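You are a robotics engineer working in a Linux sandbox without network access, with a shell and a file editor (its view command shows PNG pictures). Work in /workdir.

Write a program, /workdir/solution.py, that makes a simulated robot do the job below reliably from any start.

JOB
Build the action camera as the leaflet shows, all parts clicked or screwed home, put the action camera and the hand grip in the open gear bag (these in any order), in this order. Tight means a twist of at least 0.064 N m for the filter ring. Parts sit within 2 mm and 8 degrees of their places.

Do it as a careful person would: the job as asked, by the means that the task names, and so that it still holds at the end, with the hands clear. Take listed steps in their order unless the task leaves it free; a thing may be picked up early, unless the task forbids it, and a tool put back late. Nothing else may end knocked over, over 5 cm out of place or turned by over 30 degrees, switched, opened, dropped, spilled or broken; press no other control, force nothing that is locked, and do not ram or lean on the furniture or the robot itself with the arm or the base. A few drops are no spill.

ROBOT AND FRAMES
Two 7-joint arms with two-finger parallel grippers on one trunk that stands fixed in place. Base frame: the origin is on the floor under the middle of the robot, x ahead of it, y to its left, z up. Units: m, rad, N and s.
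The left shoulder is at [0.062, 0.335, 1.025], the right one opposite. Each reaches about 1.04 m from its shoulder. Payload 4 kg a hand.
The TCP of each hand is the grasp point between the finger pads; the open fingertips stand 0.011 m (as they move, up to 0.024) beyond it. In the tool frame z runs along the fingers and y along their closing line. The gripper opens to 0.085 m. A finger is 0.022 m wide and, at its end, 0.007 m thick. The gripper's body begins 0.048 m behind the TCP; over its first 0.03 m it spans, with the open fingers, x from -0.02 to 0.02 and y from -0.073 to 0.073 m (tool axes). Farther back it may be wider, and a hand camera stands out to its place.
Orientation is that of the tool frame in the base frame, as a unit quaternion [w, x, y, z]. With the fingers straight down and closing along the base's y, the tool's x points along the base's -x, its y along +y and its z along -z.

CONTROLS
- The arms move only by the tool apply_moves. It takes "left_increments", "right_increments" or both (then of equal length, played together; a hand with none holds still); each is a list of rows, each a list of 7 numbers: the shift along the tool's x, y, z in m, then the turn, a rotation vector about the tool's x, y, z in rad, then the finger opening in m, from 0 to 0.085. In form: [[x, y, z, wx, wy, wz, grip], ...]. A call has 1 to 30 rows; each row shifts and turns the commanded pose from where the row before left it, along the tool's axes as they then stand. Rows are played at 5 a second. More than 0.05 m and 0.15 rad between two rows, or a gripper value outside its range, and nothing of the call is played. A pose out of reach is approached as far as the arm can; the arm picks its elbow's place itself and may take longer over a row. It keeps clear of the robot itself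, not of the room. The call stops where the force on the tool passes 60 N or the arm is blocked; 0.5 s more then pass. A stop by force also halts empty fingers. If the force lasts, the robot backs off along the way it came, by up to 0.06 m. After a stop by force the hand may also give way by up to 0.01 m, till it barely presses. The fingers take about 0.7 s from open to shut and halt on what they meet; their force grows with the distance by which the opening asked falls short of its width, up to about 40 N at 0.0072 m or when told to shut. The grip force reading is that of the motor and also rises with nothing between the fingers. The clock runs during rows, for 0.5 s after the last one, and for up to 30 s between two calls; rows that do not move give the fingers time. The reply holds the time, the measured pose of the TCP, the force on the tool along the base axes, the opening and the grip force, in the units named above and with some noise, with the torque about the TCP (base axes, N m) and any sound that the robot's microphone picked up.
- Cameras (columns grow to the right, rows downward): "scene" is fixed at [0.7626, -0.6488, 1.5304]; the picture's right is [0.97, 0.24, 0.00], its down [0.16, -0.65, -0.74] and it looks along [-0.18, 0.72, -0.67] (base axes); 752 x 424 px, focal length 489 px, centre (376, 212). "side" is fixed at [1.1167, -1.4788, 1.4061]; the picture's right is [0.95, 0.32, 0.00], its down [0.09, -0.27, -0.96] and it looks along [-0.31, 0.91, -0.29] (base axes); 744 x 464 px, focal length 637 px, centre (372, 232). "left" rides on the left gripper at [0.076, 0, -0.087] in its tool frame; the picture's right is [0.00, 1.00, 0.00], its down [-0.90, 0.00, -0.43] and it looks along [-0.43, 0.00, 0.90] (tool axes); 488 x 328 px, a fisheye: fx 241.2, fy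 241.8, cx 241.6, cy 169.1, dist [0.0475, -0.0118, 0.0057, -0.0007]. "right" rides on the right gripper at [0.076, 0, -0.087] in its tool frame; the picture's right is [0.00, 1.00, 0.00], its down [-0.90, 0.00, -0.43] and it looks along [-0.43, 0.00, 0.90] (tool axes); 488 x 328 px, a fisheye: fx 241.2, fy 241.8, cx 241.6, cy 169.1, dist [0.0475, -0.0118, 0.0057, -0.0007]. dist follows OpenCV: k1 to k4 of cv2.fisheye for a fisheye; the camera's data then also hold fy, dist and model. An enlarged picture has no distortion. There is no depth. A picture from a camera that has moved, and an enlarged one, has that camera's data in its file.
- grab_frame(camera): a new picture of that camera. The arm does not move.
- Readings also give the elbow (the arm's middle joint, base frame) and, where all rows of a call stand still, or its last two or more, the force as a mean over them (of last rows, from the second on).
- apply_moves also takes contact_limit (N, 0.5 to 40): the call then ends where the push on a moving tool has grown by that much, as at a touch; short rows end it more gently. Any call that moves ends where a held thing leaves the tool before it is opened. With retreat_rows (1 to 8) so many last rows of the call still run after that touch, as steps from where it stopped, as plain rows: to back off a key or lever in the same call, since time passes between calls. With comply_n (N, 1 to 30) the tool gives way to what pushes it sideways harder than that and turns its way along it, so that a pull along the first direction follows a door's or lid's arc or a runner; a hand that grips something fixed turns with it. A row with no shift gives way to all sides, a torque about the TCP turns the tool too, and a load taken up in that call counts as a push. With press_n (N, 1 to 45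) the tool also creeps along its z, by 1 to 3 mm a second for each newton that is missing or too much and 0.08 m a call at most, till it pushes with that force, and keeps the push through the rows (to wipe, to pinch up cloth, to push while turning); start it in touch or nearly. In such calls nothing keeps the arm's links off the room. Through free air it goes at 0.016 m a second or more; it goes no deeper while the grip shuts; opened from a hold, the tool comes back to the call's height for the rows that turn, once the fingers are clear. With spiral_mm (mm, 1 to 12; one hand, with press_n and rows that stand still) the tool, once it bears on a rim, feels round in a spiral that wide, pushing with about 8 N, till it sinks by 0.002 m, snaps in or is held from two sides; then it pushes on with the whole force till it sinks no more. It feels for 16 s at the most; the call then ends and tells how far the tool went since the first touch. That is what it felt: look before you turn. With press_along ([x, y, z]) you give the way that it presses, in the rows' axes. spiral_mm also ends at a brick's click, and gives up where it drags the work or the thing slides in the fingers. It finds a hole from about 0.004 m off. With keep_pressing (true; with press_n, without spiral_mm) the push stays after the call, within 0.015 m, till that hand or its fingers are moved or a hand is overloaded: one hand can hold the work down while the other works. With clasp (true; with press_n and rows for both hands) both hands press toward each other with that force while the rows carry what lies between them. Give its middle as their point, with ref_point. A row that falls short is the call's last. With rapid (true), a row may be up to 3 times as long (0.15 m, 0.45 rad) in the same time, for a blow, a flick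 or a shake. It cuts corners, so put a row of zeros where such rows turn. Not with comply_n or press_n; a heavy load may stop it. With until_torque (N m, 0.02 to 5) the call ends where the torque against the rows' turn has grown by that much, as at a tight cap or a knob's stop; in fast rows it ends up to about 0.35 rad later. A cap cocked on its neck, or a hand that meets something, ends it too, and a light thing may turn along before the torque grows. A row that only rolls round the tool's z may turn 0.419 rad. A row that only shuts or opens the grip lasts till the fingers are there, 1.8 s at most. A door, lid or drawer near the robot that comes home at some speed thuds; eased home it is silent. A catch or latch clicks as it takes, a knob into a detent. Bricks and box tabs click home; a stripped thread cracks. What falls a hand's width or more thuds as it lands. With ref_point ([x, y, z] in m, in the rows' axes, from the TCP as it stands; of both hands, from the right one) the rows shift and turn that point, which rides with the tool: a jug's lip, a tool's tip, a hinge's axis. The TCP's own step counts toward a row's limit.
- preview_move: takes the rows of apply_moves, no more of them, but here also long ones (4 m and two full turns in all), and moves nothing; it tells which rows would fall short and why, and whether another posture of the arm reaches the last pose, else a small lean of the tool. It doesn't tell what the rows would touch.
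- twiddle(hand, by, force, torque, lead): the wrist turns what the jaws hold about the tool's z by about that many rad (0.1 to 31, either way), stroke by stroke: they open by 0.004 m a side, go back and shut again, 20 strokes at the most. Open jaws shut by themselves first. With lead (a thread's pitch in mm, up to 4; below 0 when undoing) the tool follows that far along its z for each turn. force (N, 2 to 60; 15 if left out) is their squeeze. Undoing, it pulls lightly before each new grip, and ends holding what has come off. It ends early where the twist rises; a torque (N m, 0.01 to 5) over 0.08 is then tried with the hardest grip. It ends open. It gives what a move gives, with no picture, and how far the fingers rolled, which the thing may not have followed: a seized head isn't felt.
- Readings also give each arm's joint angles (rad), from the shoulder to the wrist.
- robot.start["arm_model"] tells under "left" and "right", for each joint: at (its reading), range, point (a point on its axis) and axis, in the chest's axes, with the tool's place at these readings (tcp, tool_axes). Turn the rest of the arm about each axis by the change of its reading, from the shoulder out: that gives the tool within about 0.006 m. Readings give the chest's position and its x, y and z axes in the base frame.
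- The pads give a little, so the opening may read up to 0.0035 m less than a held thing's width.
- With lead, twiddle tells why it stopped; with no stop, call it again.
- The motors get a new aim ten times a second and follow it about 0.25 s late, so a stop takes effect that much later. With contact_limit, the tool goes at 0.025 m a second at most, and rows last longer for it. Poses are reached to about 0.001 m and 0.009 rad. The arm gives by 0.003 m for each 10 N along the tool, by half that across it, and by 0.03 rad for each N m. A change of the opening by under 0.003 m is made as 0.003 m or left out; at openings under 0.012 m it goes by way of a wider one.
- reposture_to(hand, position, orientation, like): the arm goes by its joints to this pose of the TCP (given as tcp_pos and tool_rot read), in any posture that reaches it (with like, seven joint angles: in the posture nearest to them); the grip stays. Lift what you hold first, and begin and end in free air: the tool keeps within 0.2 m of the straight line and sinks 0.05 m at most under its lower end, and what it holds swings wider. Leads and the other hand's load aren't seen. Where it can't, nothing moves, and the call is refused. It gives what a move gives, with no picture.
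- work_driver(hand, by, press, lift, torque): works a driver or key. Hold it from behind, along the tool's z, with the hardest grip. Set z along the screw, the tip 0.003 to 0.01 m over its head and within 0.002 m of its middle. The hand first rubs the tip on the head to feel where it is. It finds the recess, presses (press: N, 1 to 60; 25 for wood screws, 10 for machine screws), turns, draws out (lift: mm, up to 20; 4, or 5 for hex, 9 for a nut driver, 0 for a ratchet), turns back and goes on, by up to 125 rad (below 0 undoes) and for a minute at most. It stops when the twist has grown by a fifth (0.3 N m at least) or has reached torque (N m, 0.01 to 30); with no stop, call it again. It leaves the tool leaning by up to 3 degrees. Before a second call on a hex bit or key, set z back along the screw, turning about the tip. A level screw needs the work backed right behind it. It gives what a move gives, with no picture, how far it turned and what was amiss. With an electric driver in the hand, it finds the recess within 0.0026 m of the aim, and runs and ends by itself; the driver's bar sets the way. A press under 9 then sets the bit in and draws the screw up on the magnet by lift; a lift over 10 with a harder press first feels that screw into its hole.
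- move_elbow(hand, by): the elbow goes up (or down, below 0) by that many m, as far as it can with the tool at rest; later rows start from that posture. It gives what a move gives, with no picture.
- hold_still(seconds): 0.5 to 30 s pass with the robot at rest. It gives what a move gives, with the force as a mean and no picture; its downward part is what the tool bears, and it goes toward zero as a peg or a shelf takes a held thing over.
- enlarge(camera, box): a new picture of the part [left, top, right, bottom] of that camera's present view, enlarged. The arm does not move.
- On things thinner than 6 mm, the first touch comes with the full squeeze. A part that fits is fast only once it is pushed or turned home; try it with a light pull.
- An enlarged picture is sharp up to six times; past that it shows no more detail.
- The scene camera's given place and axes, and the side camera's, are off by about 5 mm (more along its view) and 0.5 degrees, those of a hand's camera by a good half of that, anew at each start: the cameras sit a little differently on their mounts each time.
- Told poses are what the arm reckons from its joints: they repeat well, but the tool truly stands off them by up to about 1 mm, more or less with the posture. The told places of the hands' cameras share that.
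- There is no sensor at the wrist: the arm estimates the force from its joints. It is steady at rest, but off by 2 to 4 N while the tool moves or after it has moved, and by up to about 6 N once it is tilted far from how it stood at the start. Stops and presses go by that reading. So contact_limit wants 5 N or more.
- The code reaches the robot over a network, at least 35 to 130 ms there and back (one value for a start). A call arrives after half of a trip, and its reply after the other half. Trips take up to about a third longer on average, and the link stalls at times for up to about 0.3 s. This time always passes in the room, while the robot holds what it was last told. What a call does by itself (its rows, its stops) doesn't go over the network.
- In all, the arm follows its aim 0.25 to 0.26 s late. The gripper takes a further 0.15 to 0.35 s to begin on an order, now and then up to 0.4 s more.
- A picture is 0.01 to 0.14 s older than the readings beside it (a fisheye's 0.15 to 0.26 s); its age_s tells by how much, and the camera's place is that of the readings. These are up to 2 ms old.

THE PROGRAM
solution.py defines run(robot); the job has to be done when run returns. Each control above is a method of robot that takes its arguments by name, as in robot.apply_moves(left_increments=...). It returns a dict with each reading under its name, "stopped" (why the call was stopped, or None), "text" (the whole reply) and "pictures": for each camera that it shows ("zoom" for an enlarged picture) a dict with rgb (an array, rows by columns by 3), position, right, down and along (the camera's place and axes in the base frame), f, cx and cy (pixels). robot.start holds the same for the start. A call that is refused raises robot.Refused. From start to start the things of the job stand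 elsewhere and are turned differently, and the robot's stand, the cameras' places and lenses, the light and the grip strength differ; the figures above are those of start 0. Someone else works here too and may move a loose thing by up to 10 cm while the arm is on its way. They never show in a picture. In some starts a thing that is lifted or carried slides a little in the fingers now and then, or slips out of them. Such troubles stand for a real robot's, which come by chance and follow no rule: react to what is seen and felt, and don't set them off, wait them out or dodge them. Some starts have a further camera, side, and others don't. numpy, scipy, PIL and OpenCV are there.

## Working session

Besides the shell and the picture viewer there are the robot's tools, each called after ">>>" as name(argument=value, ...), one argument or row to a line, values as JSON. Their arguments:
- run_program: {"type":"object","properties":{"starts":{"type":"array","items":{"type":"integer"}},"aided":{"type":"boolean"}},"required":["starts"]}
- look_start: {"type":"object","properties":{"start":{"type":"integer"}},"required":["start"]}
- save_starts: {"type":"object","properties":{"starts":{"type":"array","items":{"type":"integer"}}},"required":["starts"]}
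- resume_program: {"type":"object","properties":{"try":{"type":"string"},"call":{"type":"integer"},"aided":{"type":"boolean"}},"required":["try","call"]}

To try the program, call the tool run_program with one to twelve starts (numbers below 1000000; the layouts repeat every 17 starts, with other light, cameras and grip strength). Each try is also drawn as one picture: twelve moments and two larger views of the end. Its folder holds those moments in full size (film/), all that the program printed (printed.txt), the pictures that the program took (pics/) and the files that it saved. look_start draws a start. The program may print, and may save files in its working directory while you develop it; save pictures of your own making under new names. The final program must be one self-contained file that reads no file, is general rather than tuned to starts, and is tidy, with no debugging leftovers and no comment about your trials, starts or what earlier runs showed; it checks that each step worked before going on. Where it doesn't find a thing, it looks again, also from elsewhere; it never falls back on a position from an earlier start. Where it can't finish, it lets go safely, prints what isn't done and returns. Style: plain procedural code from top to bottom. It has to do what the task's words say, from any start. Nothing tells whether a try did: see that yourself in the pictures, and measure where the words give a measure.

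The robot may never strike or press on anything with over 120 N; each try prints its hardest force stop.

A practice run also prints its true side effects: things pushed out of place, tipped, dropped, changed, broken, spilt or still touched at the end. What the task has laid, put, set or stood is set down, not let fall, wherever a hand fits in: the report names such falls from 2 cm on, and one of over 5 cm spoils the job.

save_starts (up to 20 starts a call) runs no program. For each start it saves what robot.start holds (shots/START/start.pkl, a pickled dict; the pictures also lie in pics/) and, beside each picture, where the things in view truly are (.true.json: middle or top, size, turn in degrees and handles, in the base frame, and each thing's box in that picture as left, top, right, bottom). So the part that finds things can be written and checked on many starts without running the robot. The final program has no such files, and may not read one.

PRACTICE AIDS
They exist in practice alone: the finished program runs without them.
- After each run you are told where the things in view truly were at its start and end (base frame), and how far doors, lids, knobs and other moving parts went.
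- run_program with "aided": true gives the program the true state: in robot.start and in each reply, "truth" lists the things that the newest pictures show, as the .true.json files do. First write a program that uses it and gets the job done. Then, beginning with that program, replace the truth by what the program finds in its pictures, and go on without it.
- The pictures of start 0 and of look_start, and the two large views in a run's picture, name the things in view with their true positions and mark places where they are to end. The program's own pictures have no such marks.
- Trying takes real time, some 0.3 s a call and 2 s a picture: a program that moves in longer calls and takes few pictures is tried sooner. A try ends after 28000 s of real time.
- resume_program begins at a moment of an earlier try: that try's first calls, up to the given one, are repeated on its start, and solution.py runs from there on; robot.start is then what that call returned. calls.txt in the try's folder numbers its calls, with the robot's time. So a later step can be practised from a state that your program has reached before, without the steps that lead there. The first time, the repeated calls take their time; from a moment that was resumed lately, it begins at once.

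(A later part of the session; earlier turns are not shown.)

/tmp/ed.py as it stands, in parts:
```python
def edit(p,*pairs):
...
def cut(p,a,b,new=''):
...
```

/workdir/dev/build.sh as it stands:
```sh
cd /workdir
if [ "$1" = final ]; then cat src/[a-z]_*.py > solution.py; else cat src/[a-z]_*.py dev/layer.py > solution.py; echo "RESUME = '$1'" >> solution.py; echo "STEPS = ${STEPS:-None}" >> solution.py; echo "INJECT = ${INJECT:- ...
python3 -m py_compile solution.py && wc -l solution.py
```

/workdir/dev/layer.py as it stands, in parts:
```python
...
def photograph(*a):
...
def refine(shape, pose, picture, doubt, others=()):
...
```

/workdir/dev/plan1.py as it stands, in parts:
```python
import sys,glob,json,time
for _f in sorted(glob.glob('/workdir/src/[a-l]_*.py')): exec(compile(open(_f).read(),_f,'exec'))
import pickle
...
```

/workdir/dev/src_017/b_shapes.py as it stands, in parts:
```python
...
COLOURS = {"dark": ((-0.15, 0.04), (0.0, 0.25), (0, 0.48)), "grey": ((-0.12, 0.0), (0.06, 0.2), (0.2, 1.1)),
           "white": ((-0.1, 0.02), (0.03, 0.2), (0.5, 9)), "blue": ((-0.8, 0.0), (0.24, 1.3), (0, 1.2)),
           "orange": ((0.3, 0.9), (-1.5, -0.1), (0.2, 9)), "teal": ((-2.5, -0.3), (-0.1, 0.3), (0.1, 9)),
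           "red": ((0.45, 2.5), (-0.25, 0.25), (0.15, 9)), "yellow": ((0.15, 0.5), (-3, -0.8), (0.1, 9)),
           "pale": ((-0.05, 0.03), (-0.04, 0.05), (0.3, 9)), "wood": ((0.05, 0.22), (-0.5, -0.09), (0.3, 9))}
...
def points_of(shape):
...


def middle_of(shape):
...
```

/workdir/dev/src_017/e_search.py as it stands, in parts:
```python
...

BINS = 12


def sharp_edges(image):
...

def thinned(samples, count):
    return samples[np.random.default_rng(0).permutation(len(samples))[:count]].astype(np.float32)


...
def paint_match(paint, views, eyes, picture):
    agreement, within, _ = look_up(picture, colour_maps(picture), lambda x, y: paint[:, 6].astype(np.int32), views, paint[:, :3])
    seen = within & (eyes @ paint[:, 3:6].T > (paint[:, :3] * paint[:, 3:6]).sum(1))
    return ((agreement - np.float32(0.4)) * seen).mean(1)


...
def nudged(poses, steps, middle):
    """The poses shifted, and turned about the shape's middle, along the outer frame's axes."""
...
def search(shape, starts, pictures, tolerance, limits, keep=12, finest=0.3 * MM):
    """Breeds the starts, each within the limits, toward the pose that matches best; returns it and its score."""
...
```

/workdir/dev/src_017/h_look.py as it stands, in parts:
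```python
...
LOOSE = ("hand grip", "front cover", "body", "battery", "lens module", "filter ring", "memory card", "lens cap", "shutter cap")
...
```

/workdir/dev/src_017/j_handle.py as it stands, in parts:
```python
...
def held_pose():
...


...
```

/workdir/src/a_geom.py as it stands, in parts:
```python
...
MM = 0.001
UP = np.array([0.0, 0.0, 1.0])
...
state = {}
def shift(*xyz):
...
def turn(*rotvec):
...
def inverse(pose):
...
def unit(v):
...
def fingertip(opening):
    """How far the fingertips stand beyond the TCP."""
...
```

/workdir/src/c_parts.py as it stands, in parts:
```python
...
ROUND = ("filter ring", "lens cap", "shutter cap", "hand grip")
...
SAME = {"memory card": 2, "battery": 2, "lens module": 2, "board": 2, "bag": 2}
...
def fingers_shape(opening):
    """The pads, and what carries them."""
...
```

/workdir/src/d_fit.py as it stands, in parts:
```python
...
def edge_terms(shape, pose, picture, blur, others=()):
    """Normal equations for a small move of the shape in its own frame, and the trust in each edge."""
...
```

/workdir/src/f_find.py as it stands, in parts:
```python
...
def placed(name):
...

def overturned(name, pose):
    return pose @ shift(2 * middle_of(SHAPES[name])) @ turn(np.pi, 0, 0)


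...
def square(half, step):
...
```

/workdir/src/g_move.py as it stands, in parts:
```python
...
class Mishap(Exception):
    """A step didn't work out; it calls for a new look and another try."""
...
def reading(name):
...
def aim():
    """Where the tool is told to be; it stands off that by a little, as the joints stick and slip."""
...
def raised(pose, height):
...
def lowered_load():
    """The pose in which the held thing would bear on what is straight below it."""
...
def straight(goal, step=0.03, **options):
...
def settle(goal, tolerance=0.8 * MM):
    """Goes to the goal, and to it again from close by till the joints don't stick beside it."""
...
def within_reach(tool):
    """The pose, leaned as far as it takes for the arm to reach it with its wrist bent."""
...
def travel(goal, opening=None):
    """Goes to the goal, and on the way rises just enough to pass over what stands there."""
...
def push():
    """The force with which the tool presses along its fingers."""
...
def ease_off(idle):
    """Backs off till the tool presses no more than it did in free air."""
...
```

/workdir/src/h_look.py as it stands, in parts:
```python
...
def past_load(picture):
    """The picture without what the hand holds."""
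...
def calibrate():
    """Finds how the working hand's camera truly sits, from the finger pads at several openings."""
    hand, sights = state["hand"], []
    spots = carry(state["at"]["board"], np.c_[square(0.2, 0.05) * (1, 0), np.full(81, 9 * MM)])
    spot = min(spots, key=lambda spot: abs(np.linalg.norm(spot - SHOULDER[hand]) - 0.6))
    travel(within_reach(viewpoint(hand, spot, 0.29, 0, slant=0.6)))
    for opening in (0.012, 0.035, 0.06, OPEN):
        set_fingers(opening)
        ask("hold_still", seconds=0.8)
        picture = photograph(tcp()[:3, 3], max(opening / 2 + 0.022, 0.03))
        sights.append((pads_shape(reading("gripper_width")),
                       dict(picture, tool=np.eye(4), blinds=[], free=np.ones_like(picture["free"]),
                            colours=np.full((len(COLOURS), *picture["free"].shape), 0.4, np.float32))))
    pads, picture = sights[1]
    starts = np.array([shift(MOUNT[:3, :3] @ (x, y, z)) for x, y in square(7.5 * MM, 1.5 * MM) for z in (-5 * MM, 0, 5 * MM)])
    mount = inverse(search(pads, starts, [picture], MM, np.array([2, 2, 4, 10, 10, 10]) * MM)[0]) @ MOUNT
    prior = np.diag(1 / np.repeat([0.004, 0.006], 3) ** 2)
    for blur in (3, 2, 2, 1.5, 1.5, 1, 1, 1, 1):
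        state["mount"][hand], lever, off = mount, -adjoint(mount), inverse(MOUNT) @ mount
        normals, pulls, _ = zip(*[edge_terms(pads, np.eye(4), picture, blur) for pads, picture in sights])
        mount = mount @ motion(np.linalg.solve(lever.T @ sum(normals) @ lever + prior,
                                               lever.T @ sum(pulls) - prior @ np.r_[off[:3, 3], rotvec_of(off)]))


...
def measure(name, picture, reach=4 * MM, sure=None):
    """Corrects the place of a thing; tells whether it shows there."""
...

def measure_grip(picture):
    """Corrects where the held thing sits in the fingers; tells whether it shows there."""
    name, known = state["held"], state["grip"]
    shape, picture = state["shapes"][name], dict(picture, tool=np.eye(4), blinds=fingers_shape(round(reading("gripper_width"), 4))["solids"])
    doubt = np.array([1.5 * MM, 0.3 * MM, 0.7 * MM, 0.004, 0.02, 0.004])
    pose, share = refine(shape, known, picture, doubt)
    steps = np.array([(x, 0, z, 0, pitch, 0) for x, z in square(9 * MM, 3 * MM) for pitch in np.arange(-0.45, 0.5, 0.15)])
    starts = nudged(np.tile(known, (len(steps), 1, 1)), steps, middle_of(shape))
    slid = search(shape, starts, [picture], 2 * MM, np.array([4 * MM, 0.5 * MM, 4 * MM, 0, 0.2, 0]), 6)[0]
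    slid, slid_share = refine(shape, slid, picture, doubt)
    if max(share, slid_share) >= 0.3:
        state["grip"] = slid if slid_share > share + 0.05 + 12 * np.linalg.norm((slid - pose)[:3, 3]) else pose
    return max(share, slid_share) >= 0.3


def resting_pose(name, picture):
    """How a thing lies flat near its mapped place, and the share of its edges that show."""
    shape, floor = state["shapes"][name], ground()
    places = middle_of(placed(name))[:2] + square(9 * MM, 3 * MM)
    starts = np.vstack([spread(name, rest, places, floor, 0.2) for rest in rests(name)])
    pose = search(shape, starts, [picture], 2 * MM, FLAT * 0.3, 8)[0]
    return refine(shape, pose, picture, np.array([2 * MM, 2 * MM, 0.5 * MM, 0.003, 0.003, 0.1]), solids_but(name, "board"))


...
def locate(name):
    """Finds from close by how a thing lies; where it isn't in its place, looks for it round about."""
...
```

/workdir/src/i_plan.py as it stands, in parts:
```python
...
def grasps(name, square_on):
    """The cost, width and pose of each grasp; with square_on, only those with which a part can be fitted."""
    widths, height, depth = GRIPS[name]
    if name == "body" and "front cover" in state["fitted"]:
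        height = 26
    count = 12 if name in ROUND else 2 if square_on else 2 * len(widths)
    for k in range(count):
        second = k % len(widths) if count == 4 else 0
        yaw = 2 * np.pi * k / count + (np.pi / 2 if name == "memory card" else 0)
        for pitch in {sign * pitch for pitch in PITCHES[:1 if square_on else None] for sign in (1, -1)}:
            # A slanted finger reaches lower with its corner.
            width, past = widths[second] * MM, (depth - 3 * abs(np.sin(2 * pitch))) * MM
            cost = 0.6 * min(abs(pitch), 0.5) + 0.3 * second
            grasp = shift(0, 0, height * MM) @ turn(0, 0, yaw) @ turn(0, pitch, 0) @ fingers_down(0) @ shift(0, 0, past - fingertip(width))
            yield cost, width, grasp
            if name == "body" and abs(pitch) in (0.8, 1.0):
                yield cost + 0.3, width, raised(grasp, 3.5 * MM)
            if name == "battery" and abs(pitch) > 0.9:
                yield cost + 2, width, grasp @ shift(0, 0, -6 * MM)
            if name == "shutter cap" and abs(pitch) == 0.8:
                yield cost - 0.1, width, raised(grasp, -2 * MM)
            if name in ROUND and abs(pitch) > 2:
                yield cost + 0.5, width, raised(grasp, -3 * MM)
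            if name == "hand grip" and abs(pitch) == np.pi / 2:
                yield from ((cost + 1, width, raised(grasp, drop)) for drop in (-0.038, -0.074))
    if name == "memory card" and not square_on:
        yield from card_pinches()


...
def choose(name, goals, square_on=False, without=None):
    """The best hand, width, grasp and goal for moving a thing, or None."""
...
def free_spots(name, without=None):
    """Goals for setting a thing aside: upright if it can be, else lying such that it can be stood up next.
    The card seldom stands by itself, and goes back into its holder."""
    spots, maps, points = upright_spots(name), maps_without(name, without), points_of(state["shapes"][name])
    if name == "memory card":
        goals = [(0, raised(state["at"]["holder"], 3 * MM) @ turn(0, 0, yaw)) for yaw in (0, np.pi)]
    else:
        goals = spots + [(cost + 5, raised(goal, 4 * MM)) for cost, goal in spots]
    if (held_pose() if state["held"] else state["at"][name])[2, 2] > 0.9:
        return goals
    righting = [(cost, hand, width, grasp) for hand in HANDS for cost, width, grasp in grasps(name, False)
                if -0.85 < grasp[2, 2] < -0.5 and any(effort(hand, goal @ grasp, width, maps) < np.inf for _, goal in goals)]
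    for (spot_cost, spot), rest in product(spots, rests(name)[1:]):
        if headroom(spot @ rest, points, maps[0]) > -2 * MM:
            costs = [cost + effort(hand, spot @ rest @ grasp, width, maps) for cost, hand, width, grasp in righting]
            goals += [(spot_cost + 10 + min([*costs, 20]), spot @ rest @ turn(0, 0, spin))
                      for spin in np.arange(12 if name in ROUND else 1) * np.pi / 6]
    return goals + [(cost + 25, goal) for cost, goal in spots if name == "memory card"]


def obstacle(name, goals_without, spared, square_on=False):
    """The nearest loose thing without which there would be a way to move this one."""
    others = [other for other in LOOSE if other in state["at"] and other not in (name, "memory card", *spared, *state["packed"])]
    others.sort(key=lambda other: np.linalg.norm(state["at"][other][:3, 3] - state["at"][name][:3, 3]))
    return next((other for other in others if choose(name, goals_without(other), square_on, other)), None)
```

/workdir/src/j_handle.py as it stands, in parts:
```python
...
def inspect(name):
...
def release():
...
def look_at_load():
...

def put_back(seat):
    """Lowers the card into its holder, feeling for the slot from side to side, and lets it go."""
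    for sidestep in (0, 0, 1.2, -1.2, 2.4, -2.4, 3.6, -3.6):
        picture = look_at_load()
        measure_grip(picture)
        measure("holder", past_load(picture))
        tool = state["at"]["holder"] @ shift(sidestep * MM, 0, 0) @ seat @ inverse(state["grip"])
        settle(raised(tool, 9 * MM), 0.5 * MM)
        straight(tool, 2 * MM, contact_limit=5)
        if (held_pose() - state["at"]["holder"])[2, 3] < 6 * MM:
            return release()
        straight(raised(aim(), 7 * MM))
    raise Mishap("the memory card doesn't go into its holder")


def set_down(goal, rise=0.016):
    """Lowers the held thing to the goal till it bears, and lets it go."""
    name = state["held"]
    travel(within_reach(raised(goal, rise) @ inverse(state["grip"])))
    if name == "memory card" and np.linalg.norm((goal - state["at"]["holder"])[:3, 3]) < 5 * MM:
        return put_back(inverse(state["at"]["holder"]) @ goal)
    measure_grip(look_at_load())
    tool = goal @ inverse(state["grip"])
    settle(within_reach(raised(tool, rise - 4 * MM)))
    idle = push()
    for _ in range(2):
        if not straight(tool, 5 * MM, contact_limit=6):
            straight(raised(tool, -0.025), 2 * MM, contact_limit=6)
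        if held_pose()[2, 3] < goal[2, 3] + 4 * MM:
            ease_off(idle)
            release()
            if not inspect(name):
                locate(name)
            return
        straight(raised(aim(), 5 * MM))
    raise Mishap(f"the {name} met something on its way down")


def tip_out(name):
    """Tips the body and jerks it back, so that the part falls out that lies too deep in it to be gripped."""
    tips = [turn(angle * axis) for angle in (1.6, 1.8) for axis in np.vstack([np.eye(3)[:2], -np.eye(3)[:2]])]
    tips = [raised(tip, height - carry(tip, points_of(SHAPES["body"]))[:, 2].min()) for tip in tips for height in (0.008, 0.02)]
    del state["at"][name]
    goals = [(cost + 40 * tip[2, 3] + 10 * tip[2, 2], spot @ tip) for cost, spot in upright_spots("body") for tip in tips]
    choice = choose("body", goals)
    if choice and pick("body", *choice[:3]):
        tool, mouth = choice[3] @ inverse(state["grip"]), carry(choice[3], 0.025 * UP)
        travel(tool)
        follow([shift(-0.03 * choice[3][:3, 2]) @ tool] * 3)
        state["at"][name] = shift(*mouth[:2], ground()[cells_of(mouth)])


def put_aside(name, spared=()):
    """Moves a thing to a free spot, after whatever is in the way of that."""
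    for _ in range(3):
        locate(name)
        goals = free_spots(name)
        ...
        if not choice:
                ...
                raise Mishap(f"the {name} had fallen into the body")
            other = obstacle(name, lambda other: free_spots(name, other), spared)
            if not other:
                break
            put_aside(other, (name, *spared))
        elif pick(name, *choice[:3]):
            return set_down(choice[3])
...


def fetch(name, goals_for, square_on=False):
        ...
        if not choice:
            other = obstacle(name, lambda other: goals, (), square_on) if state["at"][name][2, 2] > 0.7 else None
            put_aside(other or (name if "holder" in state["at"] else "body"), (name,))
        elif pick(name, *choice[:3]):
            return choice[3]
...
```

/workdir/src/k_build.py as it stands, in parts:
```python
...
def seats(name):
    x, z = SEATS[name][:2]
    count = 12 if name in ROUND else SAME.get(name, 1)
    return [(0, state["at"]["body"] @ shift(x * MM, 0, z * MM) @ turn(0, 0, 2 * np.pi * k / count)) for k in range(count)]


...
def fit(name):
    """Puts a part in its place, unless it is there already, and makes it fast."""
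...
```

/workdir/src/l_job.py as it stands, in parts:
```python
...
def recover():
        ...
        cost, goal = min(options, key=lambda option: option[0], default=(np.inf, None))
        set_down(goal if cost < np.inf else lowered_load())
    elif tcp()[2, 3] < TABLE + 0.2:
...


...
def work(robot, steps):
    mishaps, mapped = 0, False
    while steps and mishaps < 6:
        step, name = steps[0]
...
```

```bash
cd /workdir; cp -r src /tmp/src_before_025; cat > /tmp/e.py <<'EOF'
exec(open('/workdir/dev/ed.py').read())
S='/workdir/src/'
# twins
edit(S+'f_find.py',('''def overturned(name, pose):''','''def twins(name, pose):
    """The poses that are as good as this one."""
    count = 12 if name in ROUND else SAME.get(name, 1)
    return [pose @ turn(0, 0, 2 * np.pi * k / count) for k in range(count)]


def overturned(name, pose):'''))
edit(S+'k_build.py',('''    count = 12 if name in ROUND else SAME.get(name, 1)
    return [(0, state["at"]["body"] @ shift(x * MM, 0, z * MM) @ turn(0, 0, 2 * np.pi * k / count)) for k in range(count)]
''','''    return [(0, seat) for seat in twins(name, state["at"]["body"] @ shift(x * MM, 0, z * MM))]
'''))
edit(S+'i_plan.py',('''        goals = [(0, raised(state["at"]["holder"], 3 * MM) @ turn(0, 0, yaw)) for yaw in (0, np.pi)]
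''','''        goals = [(0, goal) for goal in twins(name, raised(state["at"]["holder"], 3 * MM))]
'''),('''            goals += [(spot_cost + 10 + min([*costs, 20]), spot @ rest @ turn(0, 0, spin))
                      for spin in np.arange(12 if name in ROUND else 1) * np.pi / 6]
''','''            goals += [(spot_cost + 10 + min([*costs, 20]), goal) for goal in twins(name, spot @ rest)]
'''),('''            if name == "battery" and abs(pitch) > 0.9:
''','''            if name == "memory card" and 0 < abs(pitch) <= 1.0:
                yield cost + 3, width, overturned(name, np.eye(4)) @ grasp
            if name == "battery" and abs(pitch) > 0.9:
'''))
cut(S+'i_plan.py','def obstacle(',None,'''def neighbours(name, spared):
    """The loose things that may be moved out of this one's way, the nearest first."""
    others = set(LOOSE) & set(state["at"]) - {name, "memory card", *spared, *state["packed"]}
    return sorted(others, key=lambda other: distance_between(name, other))


def distance_between(name, other):
    return cKDTree(points_of(placed(other))).query(points_of(placed(name)))[0].min()
''')
edit(S+'j_handle.py',('''            other = obstacle(name, lambda other: free_spots(name, other), spared)
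            if not other:
                break
            put_aside(other, (name, *spared))
''','''            others = neighbours(name, spared)
            hindering = [other for other in others[:4] if choose(name, free_spots(name, other), without=other)]
            hindering += [other for other in others if distance_between(name, other) < 0.04]
            if not hindering:
                break
            put_aside(hindering[0], (name, *spared))
'''),('''            other = obstacle(name, lambda other: goals, (), square_on) if state["at"][name][2, 2] > 0.7 else None
            put_aside(other or (name if "holder" in state["at"] else "body"), (name,))
''','''            others = neighbours(name, ()) if state["at"][name][2, 2] > 0.7 else []
            hindering = (other for other in others if choose(name, goals, square_on, other))
            put_aside(next(hindering, name if "holder" in state["at"] else "body"), (name,))
'''))
cut(S+'j_handle.py','def put_back(','def tip_out(','''def put_back(seat):
    """Lowers the card into its holder, feeling for the slot along the line in which the card may have slid."""
    straight(aim() @ shift(-0.015, 0, -0.015))
    picture = photograph((held_pose()[:3, 3] + middle_of(placed("holder"))) / 2, 0.046)
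    measure_grip(picture)
    measure("holder", past_load(picture))
    for sidestep in (0, 0, 1.2, -1.2, 2.4, -2.4, 3.6, -3.6, 4.8, -4.8):
        straight(raised(aim(), 7 * MM))
        measure_grip(look_at_load())
        tool = state["at"]["holder"] @ seat @ inverse(state["grip"])
        tool = shift(sidestep * MM * unit(np.cross(UP, tool[:3, 1]))) @ tool
        settle(raised(tool, 10 * MM), 0.5 * MM)
        straight(tool, 2 * MM, contact_limit=5)
        if (held_pose() - state["at"]["holder"])[2, 3] < 6 * MM:
            return


def lower(goal, rise, slack):
    """Lowers the held thing till it bears, which has to be within slack of the goal."""
    measure_grip(look_at_load())
    tool = goal @ inverse(state["grip"])
    settle(within_reach(raised(tool, rise - 4 * MM)))
    idle = push()
    for allowed in (4 * MM, slack):
        if not straight(tool, 5 * MM, contact_limit=6):
            straight(raised(tool, -0.025), 2 * MM, contact_limit=6)
        if held_pose()[2, 3] < goal[2, 3] + allowed:
            return ease_off(idle)
        straight(raised(aim(), 5 * MM))
    raise Mishap(f"the {state['held']} met something on its way down")


def set_down(goal, rise=0.016, slack=9 * MM):
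    name = state["held"]
    travel(within_reach(raised(goal, rise) @ inverse(state["grip"])))
    if name == "memory card" and np.linalg.norm((goal - state["at"]["holder"])[:3, 3]) < 5 * MM:
        put_back(inverse(state["at"]["holder"]) @ goal)
    else:
        lower(goal, rise, slack)
    release()
    if not inspect(name):
        locate(name)


''')
edit(S+'l_job.py',('set_down(goal if cost < np.inf else lowered_load())','set_down(goal if cost < np.inf else lowered_load(), slack=np.inf)'),('mishaps < 6','mishaps < 10'))
# measure_grip
cut(S+'h_look.py','def measure_grip(','def resting_pose(','''def measure_grip(picture):
    """Corrects where the held thing sits in the fingers; tells whether it shows there."""
    shape, known = state["shapes"][state["held"]], state["grip"]
    picture = colourless(dict(picture, tool=np.eye(4), blinds=fingers_shape(round(reading("gripper_width"), 4))["solids"]))
    pitches, pivot = np.arange(-0.45, 0.5, 0.05), shift(0, 0, fingertip(state["width"]) - 5 * MM)
    steps = np.array([(x, 0, z, 0, pitch, 0) for x, z in square(9 * MM, 3 * MM) for pitch in pitches[::3]])
    starts = nudged(np.tile(known, (len(steps), 1, 1)), steps, middle_of(shape))
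    slid = search(shape, starts, [picture], 2 * MM, np.array([4 * MM, 0.5 * MM, 4 * MM, 0, 0.2, 0]), 6)[0]
    fits = []
    for guess in (known, slid, *[pivot @ turn(0, pitch, 0) @ inverse(pivot) @ known for pitch in pitches]):
        pose, share = refine(shape, guess, picture, np.array([1.5 * MM, 0.3 * MM, 0.7 * MM, 0.004, 0.02, 0.004]))
        fits.append((np.trace(edge_terms(shape, pose, picture, 1)[0][:3, :3]), share, pose))
    # That it has slid or swung is believed only where this explains clearly more of the picture.
    better = [fit for fit in fits if fit[0] > 1.25 * fits[0][0] and fit[1] > fits[0][1] + 0.1]
    _, share, pose = max(better, key=lambda fit: fit[0], default=fits[0])
    if share >= 0.3:
        state["grip"] = pose
    return share >= 0.3


''')
edit(S+'h_look.py',('''                       dict(picture, tool=np.eye(4), blinds=[], free=np.ones_like(picture["free"]),
                            colours=np.full((len(COLOURS), *picture["free"].shape), 0.4, np.float32))))
''','''                       colourless(dict(picture, tool=np.eye(4), blinds=[], free=np.ones_like(picture["free"])))))
'''))
edit(S+'e_search.py',('''def thinned(''','''def colourless(picture):
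    """The picture, such that its colours speak neither for nor against a pose."""
    return dict(picture, colours=np.full((len(COLOURS), *picture["free"].shape), NEUTRAL, np.float32))


def thinned('''),('(agreement - np.float32(0.4))','(agreement - NEUTRAL)'),('BINS = 12\n','BINS = 12\nNEUTRAL = np.float32(0.4)\n'))
EOF
python3 /tmp/e.py; grep -n "obstacle" src/*.py dev/plan*.py dev/layer.py; sh dev/build.sh; cd dev; cat par.sh; time sh par.sh plan1.py
```

```text
1877 solution.py
(python3 $1 0 9 $2 $3 > /tmp/a.txt 2>&1 &  python3 $1 9 17 $2 $3 > /tmp/b.txt 2>&1; wait); cat /tmp/a.txt /tmp/b.txt
0 body:r b0.0 e0.4>(0.56,-0.01,0.749) e0.0 | card:l b0.0 e0.1>e0.0 | batt:l b0.0 e0.0>e0.5 | modu:l b0.6 e0.2>(0.63,-0.06,0.749) e0.5 | modu:r b0.0 e0.2>e0.0 | cove:r b0.3 e0.9>(0.65,-0.05,0.749) e0.2 | cove:r b0.0 e0.4>e1.2 | ring:r b0.0 e0.0>e1.2 | cap:r b0.0 e0.3>e1.2 | cap:r b0.0 e0.0>e1.2 | body:l b0.0 e0.1>(0.65,0.35,0.741) e0.0 | grip:l b0.0 e0.0>(0.62,0.39,0.741) e0.4 17s
1 body:r b0.0 e0.0>(0.52,-0.05,0.749) e0.0 | card:r b0.0 e0.0>e0.1 | batt:r b0.8 e0.9>(0.44,0.08,0.749) e0.7 | batt:r b0.0 e0.1>e0.4 | modu:l b0.0 e0.9>e0.1 | cove:r b0.0 e0.3>e1.2 | ring:r b0.0 e0.0>e1.2 | cap:r b0.0 e0.0>e1.2 | cap:r b0.0 e0.6>e1.2 | body:l b0.0 e0.1>(0.62,0.31,0.741) e0.0 | grip:l b0.0 e0.0>(0.58,0.35,0.741) e0.4 15s
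2 card:r b0.0 e0.0>e0.0 | batt:r b0.0 e0.0>e1.3 | modu:r b0.0 e0.0>e0.1 | cove:r b0.0 e0.3>e1.3 | ring:l b0.0 e0.0>e1.2 | cap:l b0.0 e0.0>e1.2 | cap:l b0.0 e0.0>e1.2 | body:l b0.0 e0.0>(0.71,0.18,0.741) e0.7 | grip:l b0.0 e0.0>(0.71,0.24,0.741) e1.2 4s
3 card:r b0.0 e0.4>e0.3 | batt:r b0.0 e0.1>e0.9 | modu:r b0.0 e0.0>e0.5 | cove:r b0.0 e1.2>e1.7 | ring:r b0.0 e0.0>e1.6 | cap:r b0.0 e0.8>e1.7 | cap:r b0.0 e0.0>e1.7 | body:l b0.3 e0.7>(0.69,0.32,0.741) e0.7 | grip:l b0.0 e0.0>(0.65,0.35,0.741) e0.4 10s
4 body:r b0.0 e0.0>(0.54,-0.08,0.749) e0.0 | card:r b0.0 e0.0>e0.1 | batt:l b0.0 e0.1>e0.7 | modu:r b0.0 e0.4>e0.0 | cove:r b0.0 e0.8>e1.2 | ring:r b0.0 e0.0>e1.2 | cap:r b0.0 e0.3>e1.2 | cap:r b0.0 e0.0>e1.2 | body:l b0.0 e0.3>(0.65,0.28,0.741) e0.0 | grip:l b0.0 e0.1>(0.62,0.32,0.741) e0.4 12s
5 card:r b0.0 e0.0>e0.0 | batt:r b0.0 e0.4>e1.2 | modu:r b0.2 e0.2>(0.36,0.03,0.749) e0.0 | modu:r b0.0 e0.0>e0.0 | cove:r b0.0 e0.0>e1.2 | ring:l b0.0 e0.0>e1.2 | cap:l b0.0 e0.4>e1.2 | cap:l b0.0 e0.0>e1.2 | body:l b0.0 e0.0>(0.71,0.18,0.741) e0.7 | grip:l b0.0 e0.0>(0.71,0.24,0.741) e1.2 8s
6 body:r b0.0 e0.0>(0.62,-0.05,0.749) e0.0 | card:r b0.0 e0.9>e0.6 | batt:r b0.0 e0.1>e0.7 | modu:r b0.0 e0.1>e0.0 | cove:r b0.5 e0.3>(0.67,-0.13,0.749) e0.4 | cove:r b0.0 e0.3>e1.2 | ring:r b0.0 e0.5>e1.2 | cap:r b0.0 e1.3>e1.2 | cap:r b0.0 e0.8>e1.6 | body:l b0.2 e0.8>(0.72,0.28,0.741) e0.5 | grip:l b0.0 e0.0>(0.69,0.32,0.741) e0.7 14s
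7 card:r b0.0 e0.0>e0.0 | batt:l b0.0 e0.4>e1.2 | modu:r b0.0 e0.0>e0.1 | cove:r b0.0 e0.2>e1.3 | ring:l b0.0 e0.0>e1.2 | cap:l b0.0 e0.2>e1.2 | cap:l b0.0 e0.0>e1.2 | body:l b0.0 e0.0>(0.71,0.18,0.741) e0.7 | grip:l b0.8 e0.6>(0.42,-0.03,0.749) e0.9 | grip:l b0.0 e0.1>(0.71,0.24,0.741) e1.2 8s
8 body:r b0.2 e0.0>(0.61,-0.08,0.749) e0.0 | card:r b0.0 e0.5>e0.0 | batt:r b0.0 e0.1>e1.3 | modu:r b0.3 e0.0>(0.53,0.01,0.749) e0.2 | modu:r b0.0 e0.1>e0.5 | cove:r b0.2 e1.2>(0.51,0.00,0.749) e0.0 | cove:r b0.0 e0.1>e1.3 | ring:r b0.0 e0.6>e1.2 | cap:r b0.0 e1.2>e1.2 | cap:r b0.0 e0.5>e1.2 | body:l b0.0 e1.0>(0.72,0.28,0.741) e0.7 | grip:l b0.0 e0.0>(0.69,0.32,0.741) e0.7 16s
9 grip:r b0.0 e0.0>(0.42,0.00,0.749) e0.0 | card:r b0.0 e0.0>e0.0 | batt:l b0.0 e0.1>e0.8 | modu:r b0.0 e0.1>e0.4 | cove:r b0.0 e1.0>e1.2 | ring:r b0.0 e0.0>e1.2 | cap:r b0.0 e0.2>e1.2 | cap:r b0.0 e0.0>e1.2 | body:l b0.0 e0.3>(0.65,0.28,0.741) e0.0 | grip:l b0.0 e0.0>(0.62,0.32,0.741) e0.4 14s
10 body:r b0.0 e0.1>(0.47,0.02,0.749) e0.0 | card:l b0.0 e0.0>e0.0 | batt:r b0.0 e0.0>e0.4 | modu:r b0.0 e0.1>e0.0 | cove:r b0.0 e0.6>e1.2 | ring:r b0.0 e0.0>e1.2 | cap:r b0.0 e0.1>e1.2 | cap:r b0.0 e0.0>e1.2 | body:l b0.2 e0.1>(0.81,0.18,0.747) e1.4 | grip:l b0.0 e0.0>(0.45,-0.00,0.749) e0.0 | grip:l b0.5 e0.7>(0.82,0.13,0.749) e2.6 7s
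11 body:r b0.2 e0.4>(0.58,0.00,0.749) e0.0 | grip:l b0.0 e0.0>(0.49,0.08,0.749) e0.0 | card:l b0.0 e0.1>e0.4 | batt:l b1.6 e0.6>(0.55,0.13,0.757L) e0.1 | batt:l b0.8 e0.6>(0.63,0.05,0.749) e0.9 | batt:l b0.0 e0.7>e1.4 | modu:l b0.0 e1.2>e0.4 | cove:r b0.3 e0.8>(0.69,-0.02,0.749) e0.1 | cove:r b0.0 e1.3>e1.3 | ring:r b0.0 e0.8>e1.3 | cap:r b0.0 e1.3>e1.3 | cap:r b0.0 e1.3>e1.3 | body:l b0.0 e0.0>(0.72,0.35,0.741) e0.7 | grip:l b0.0 e0.0>(0.69,0.39,0.741) e0.7 24s
12 body:r b0.0 e0.1>(0.59,-0.13,0.749) e0.0 | card:r b0.0 e0.0>e0.1 | batt:r b0.0 e0.0>e0.4 | modu:r b0.0 e0.9>e0.0 | cove:r b0.0 e1.2>e1.2 | ring:r b0.0 e0.0>e1.2 | cap:r b0.0 e0.2>e1.2 | cap:r b0.0 e0.0>e1.2 | body:l b0.0 e1.3>(0.65,0.28,0.741) e0.0 | grip:l b0.0 e0.0>(0.62,0.32,0.741) e0.4 12s
13 body:r b0.2 e0.0>(0.61,-0.03,0.749) e0.0 | card:r b0.0 e0.3>e0.1 | batt:l b0.0 e0.4>e1.0 | modu:r b0.0 e0.1>e0.3 | cove:r b0.0 e1.6>e1.3 | ring:r b0.0 e0.0>e1.6 | cap:r b0.0 e0.7>e1.6 | cap:r b0.0 e0.2>e1.2 | body:l b0.0 e0.7>(0.69,0.31,0.741) e0.1 | grip:l b0.0 e0.0>(0.65,0.35,0.741) e0.4 12s
14 body:r b0.0 e0.9>(0.61,-0.08,0.749) e0.0 | grip:r b0.0 e0.0>(0.46,0.04,0.749) e0.0 | card:r b0.0 e0.4>e0.4 | batt:r b0.0 e1.3>e0.4 | modu:r b0.0 e1.0>e0.0 | cove:r b0.0 e1.5>e1.2 | ring:r b0.0 e0.0>e1.2 | cap:r b0.0 e0.6>e1.2 | cap:r b0.0 e0.5>e1.4 | body:l b0.0 e1.1>(0.69,0.31,0.741) e0.1 | grip:l b0.0 e0.0>(0.65,0.35,0.741) e0.4 13s
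15 body:r b0.0 e0.0>(0.48,-0.03,0.749) e0.0 | card:r b0.0 e0.0>e0.1 | batt:r b0.0 e0.0>e0.4 | modu:r b0.0 e0.5>e0.0 | cove:r b0.0 e0.9>e1.2 | ring:r b0.0 e0.0>e1.2 | cap:r b0.0 e0.9>e1.2 | cap:r b0.0 e0.0>e1.2 | body:l b0.0 e0.1>(0.69,0.24,0.741) e0.2 | grip:l b0.0 e0.0>(0.65,0.28,0.741) e0.4 9s
16 body:r b0.0 e0.0>(0.57,-0.04,0.749) e0.0 | card:l b0.0 e0.1>e0.1 | batt:r b0.0 e0.0>e0.4 | modu:r b0.0 e1.1>e0.0 | cove:r b0.0 e1.1>e1.2 | ring:r b0.0 e0.0>e1.2 | cap:r b0.0 e0.8>e1.2 | cap:r b0.0 e1.0>e1.2 | body:l b0.0 e0.3>(0.69,0.31,0.741) e0.1 | grip:l b0.0 e0.0>(0.65,0.35,0.741) e0.4 12s
real	1m45.854s
user	3m22.508s
sys	0m7.356s
```

```bash
cd /workdir; STEPS=1 INJECT="{'memory card':1.0,'*':0}" sh dev/build.sh
```

```text
1877 solution.py
```

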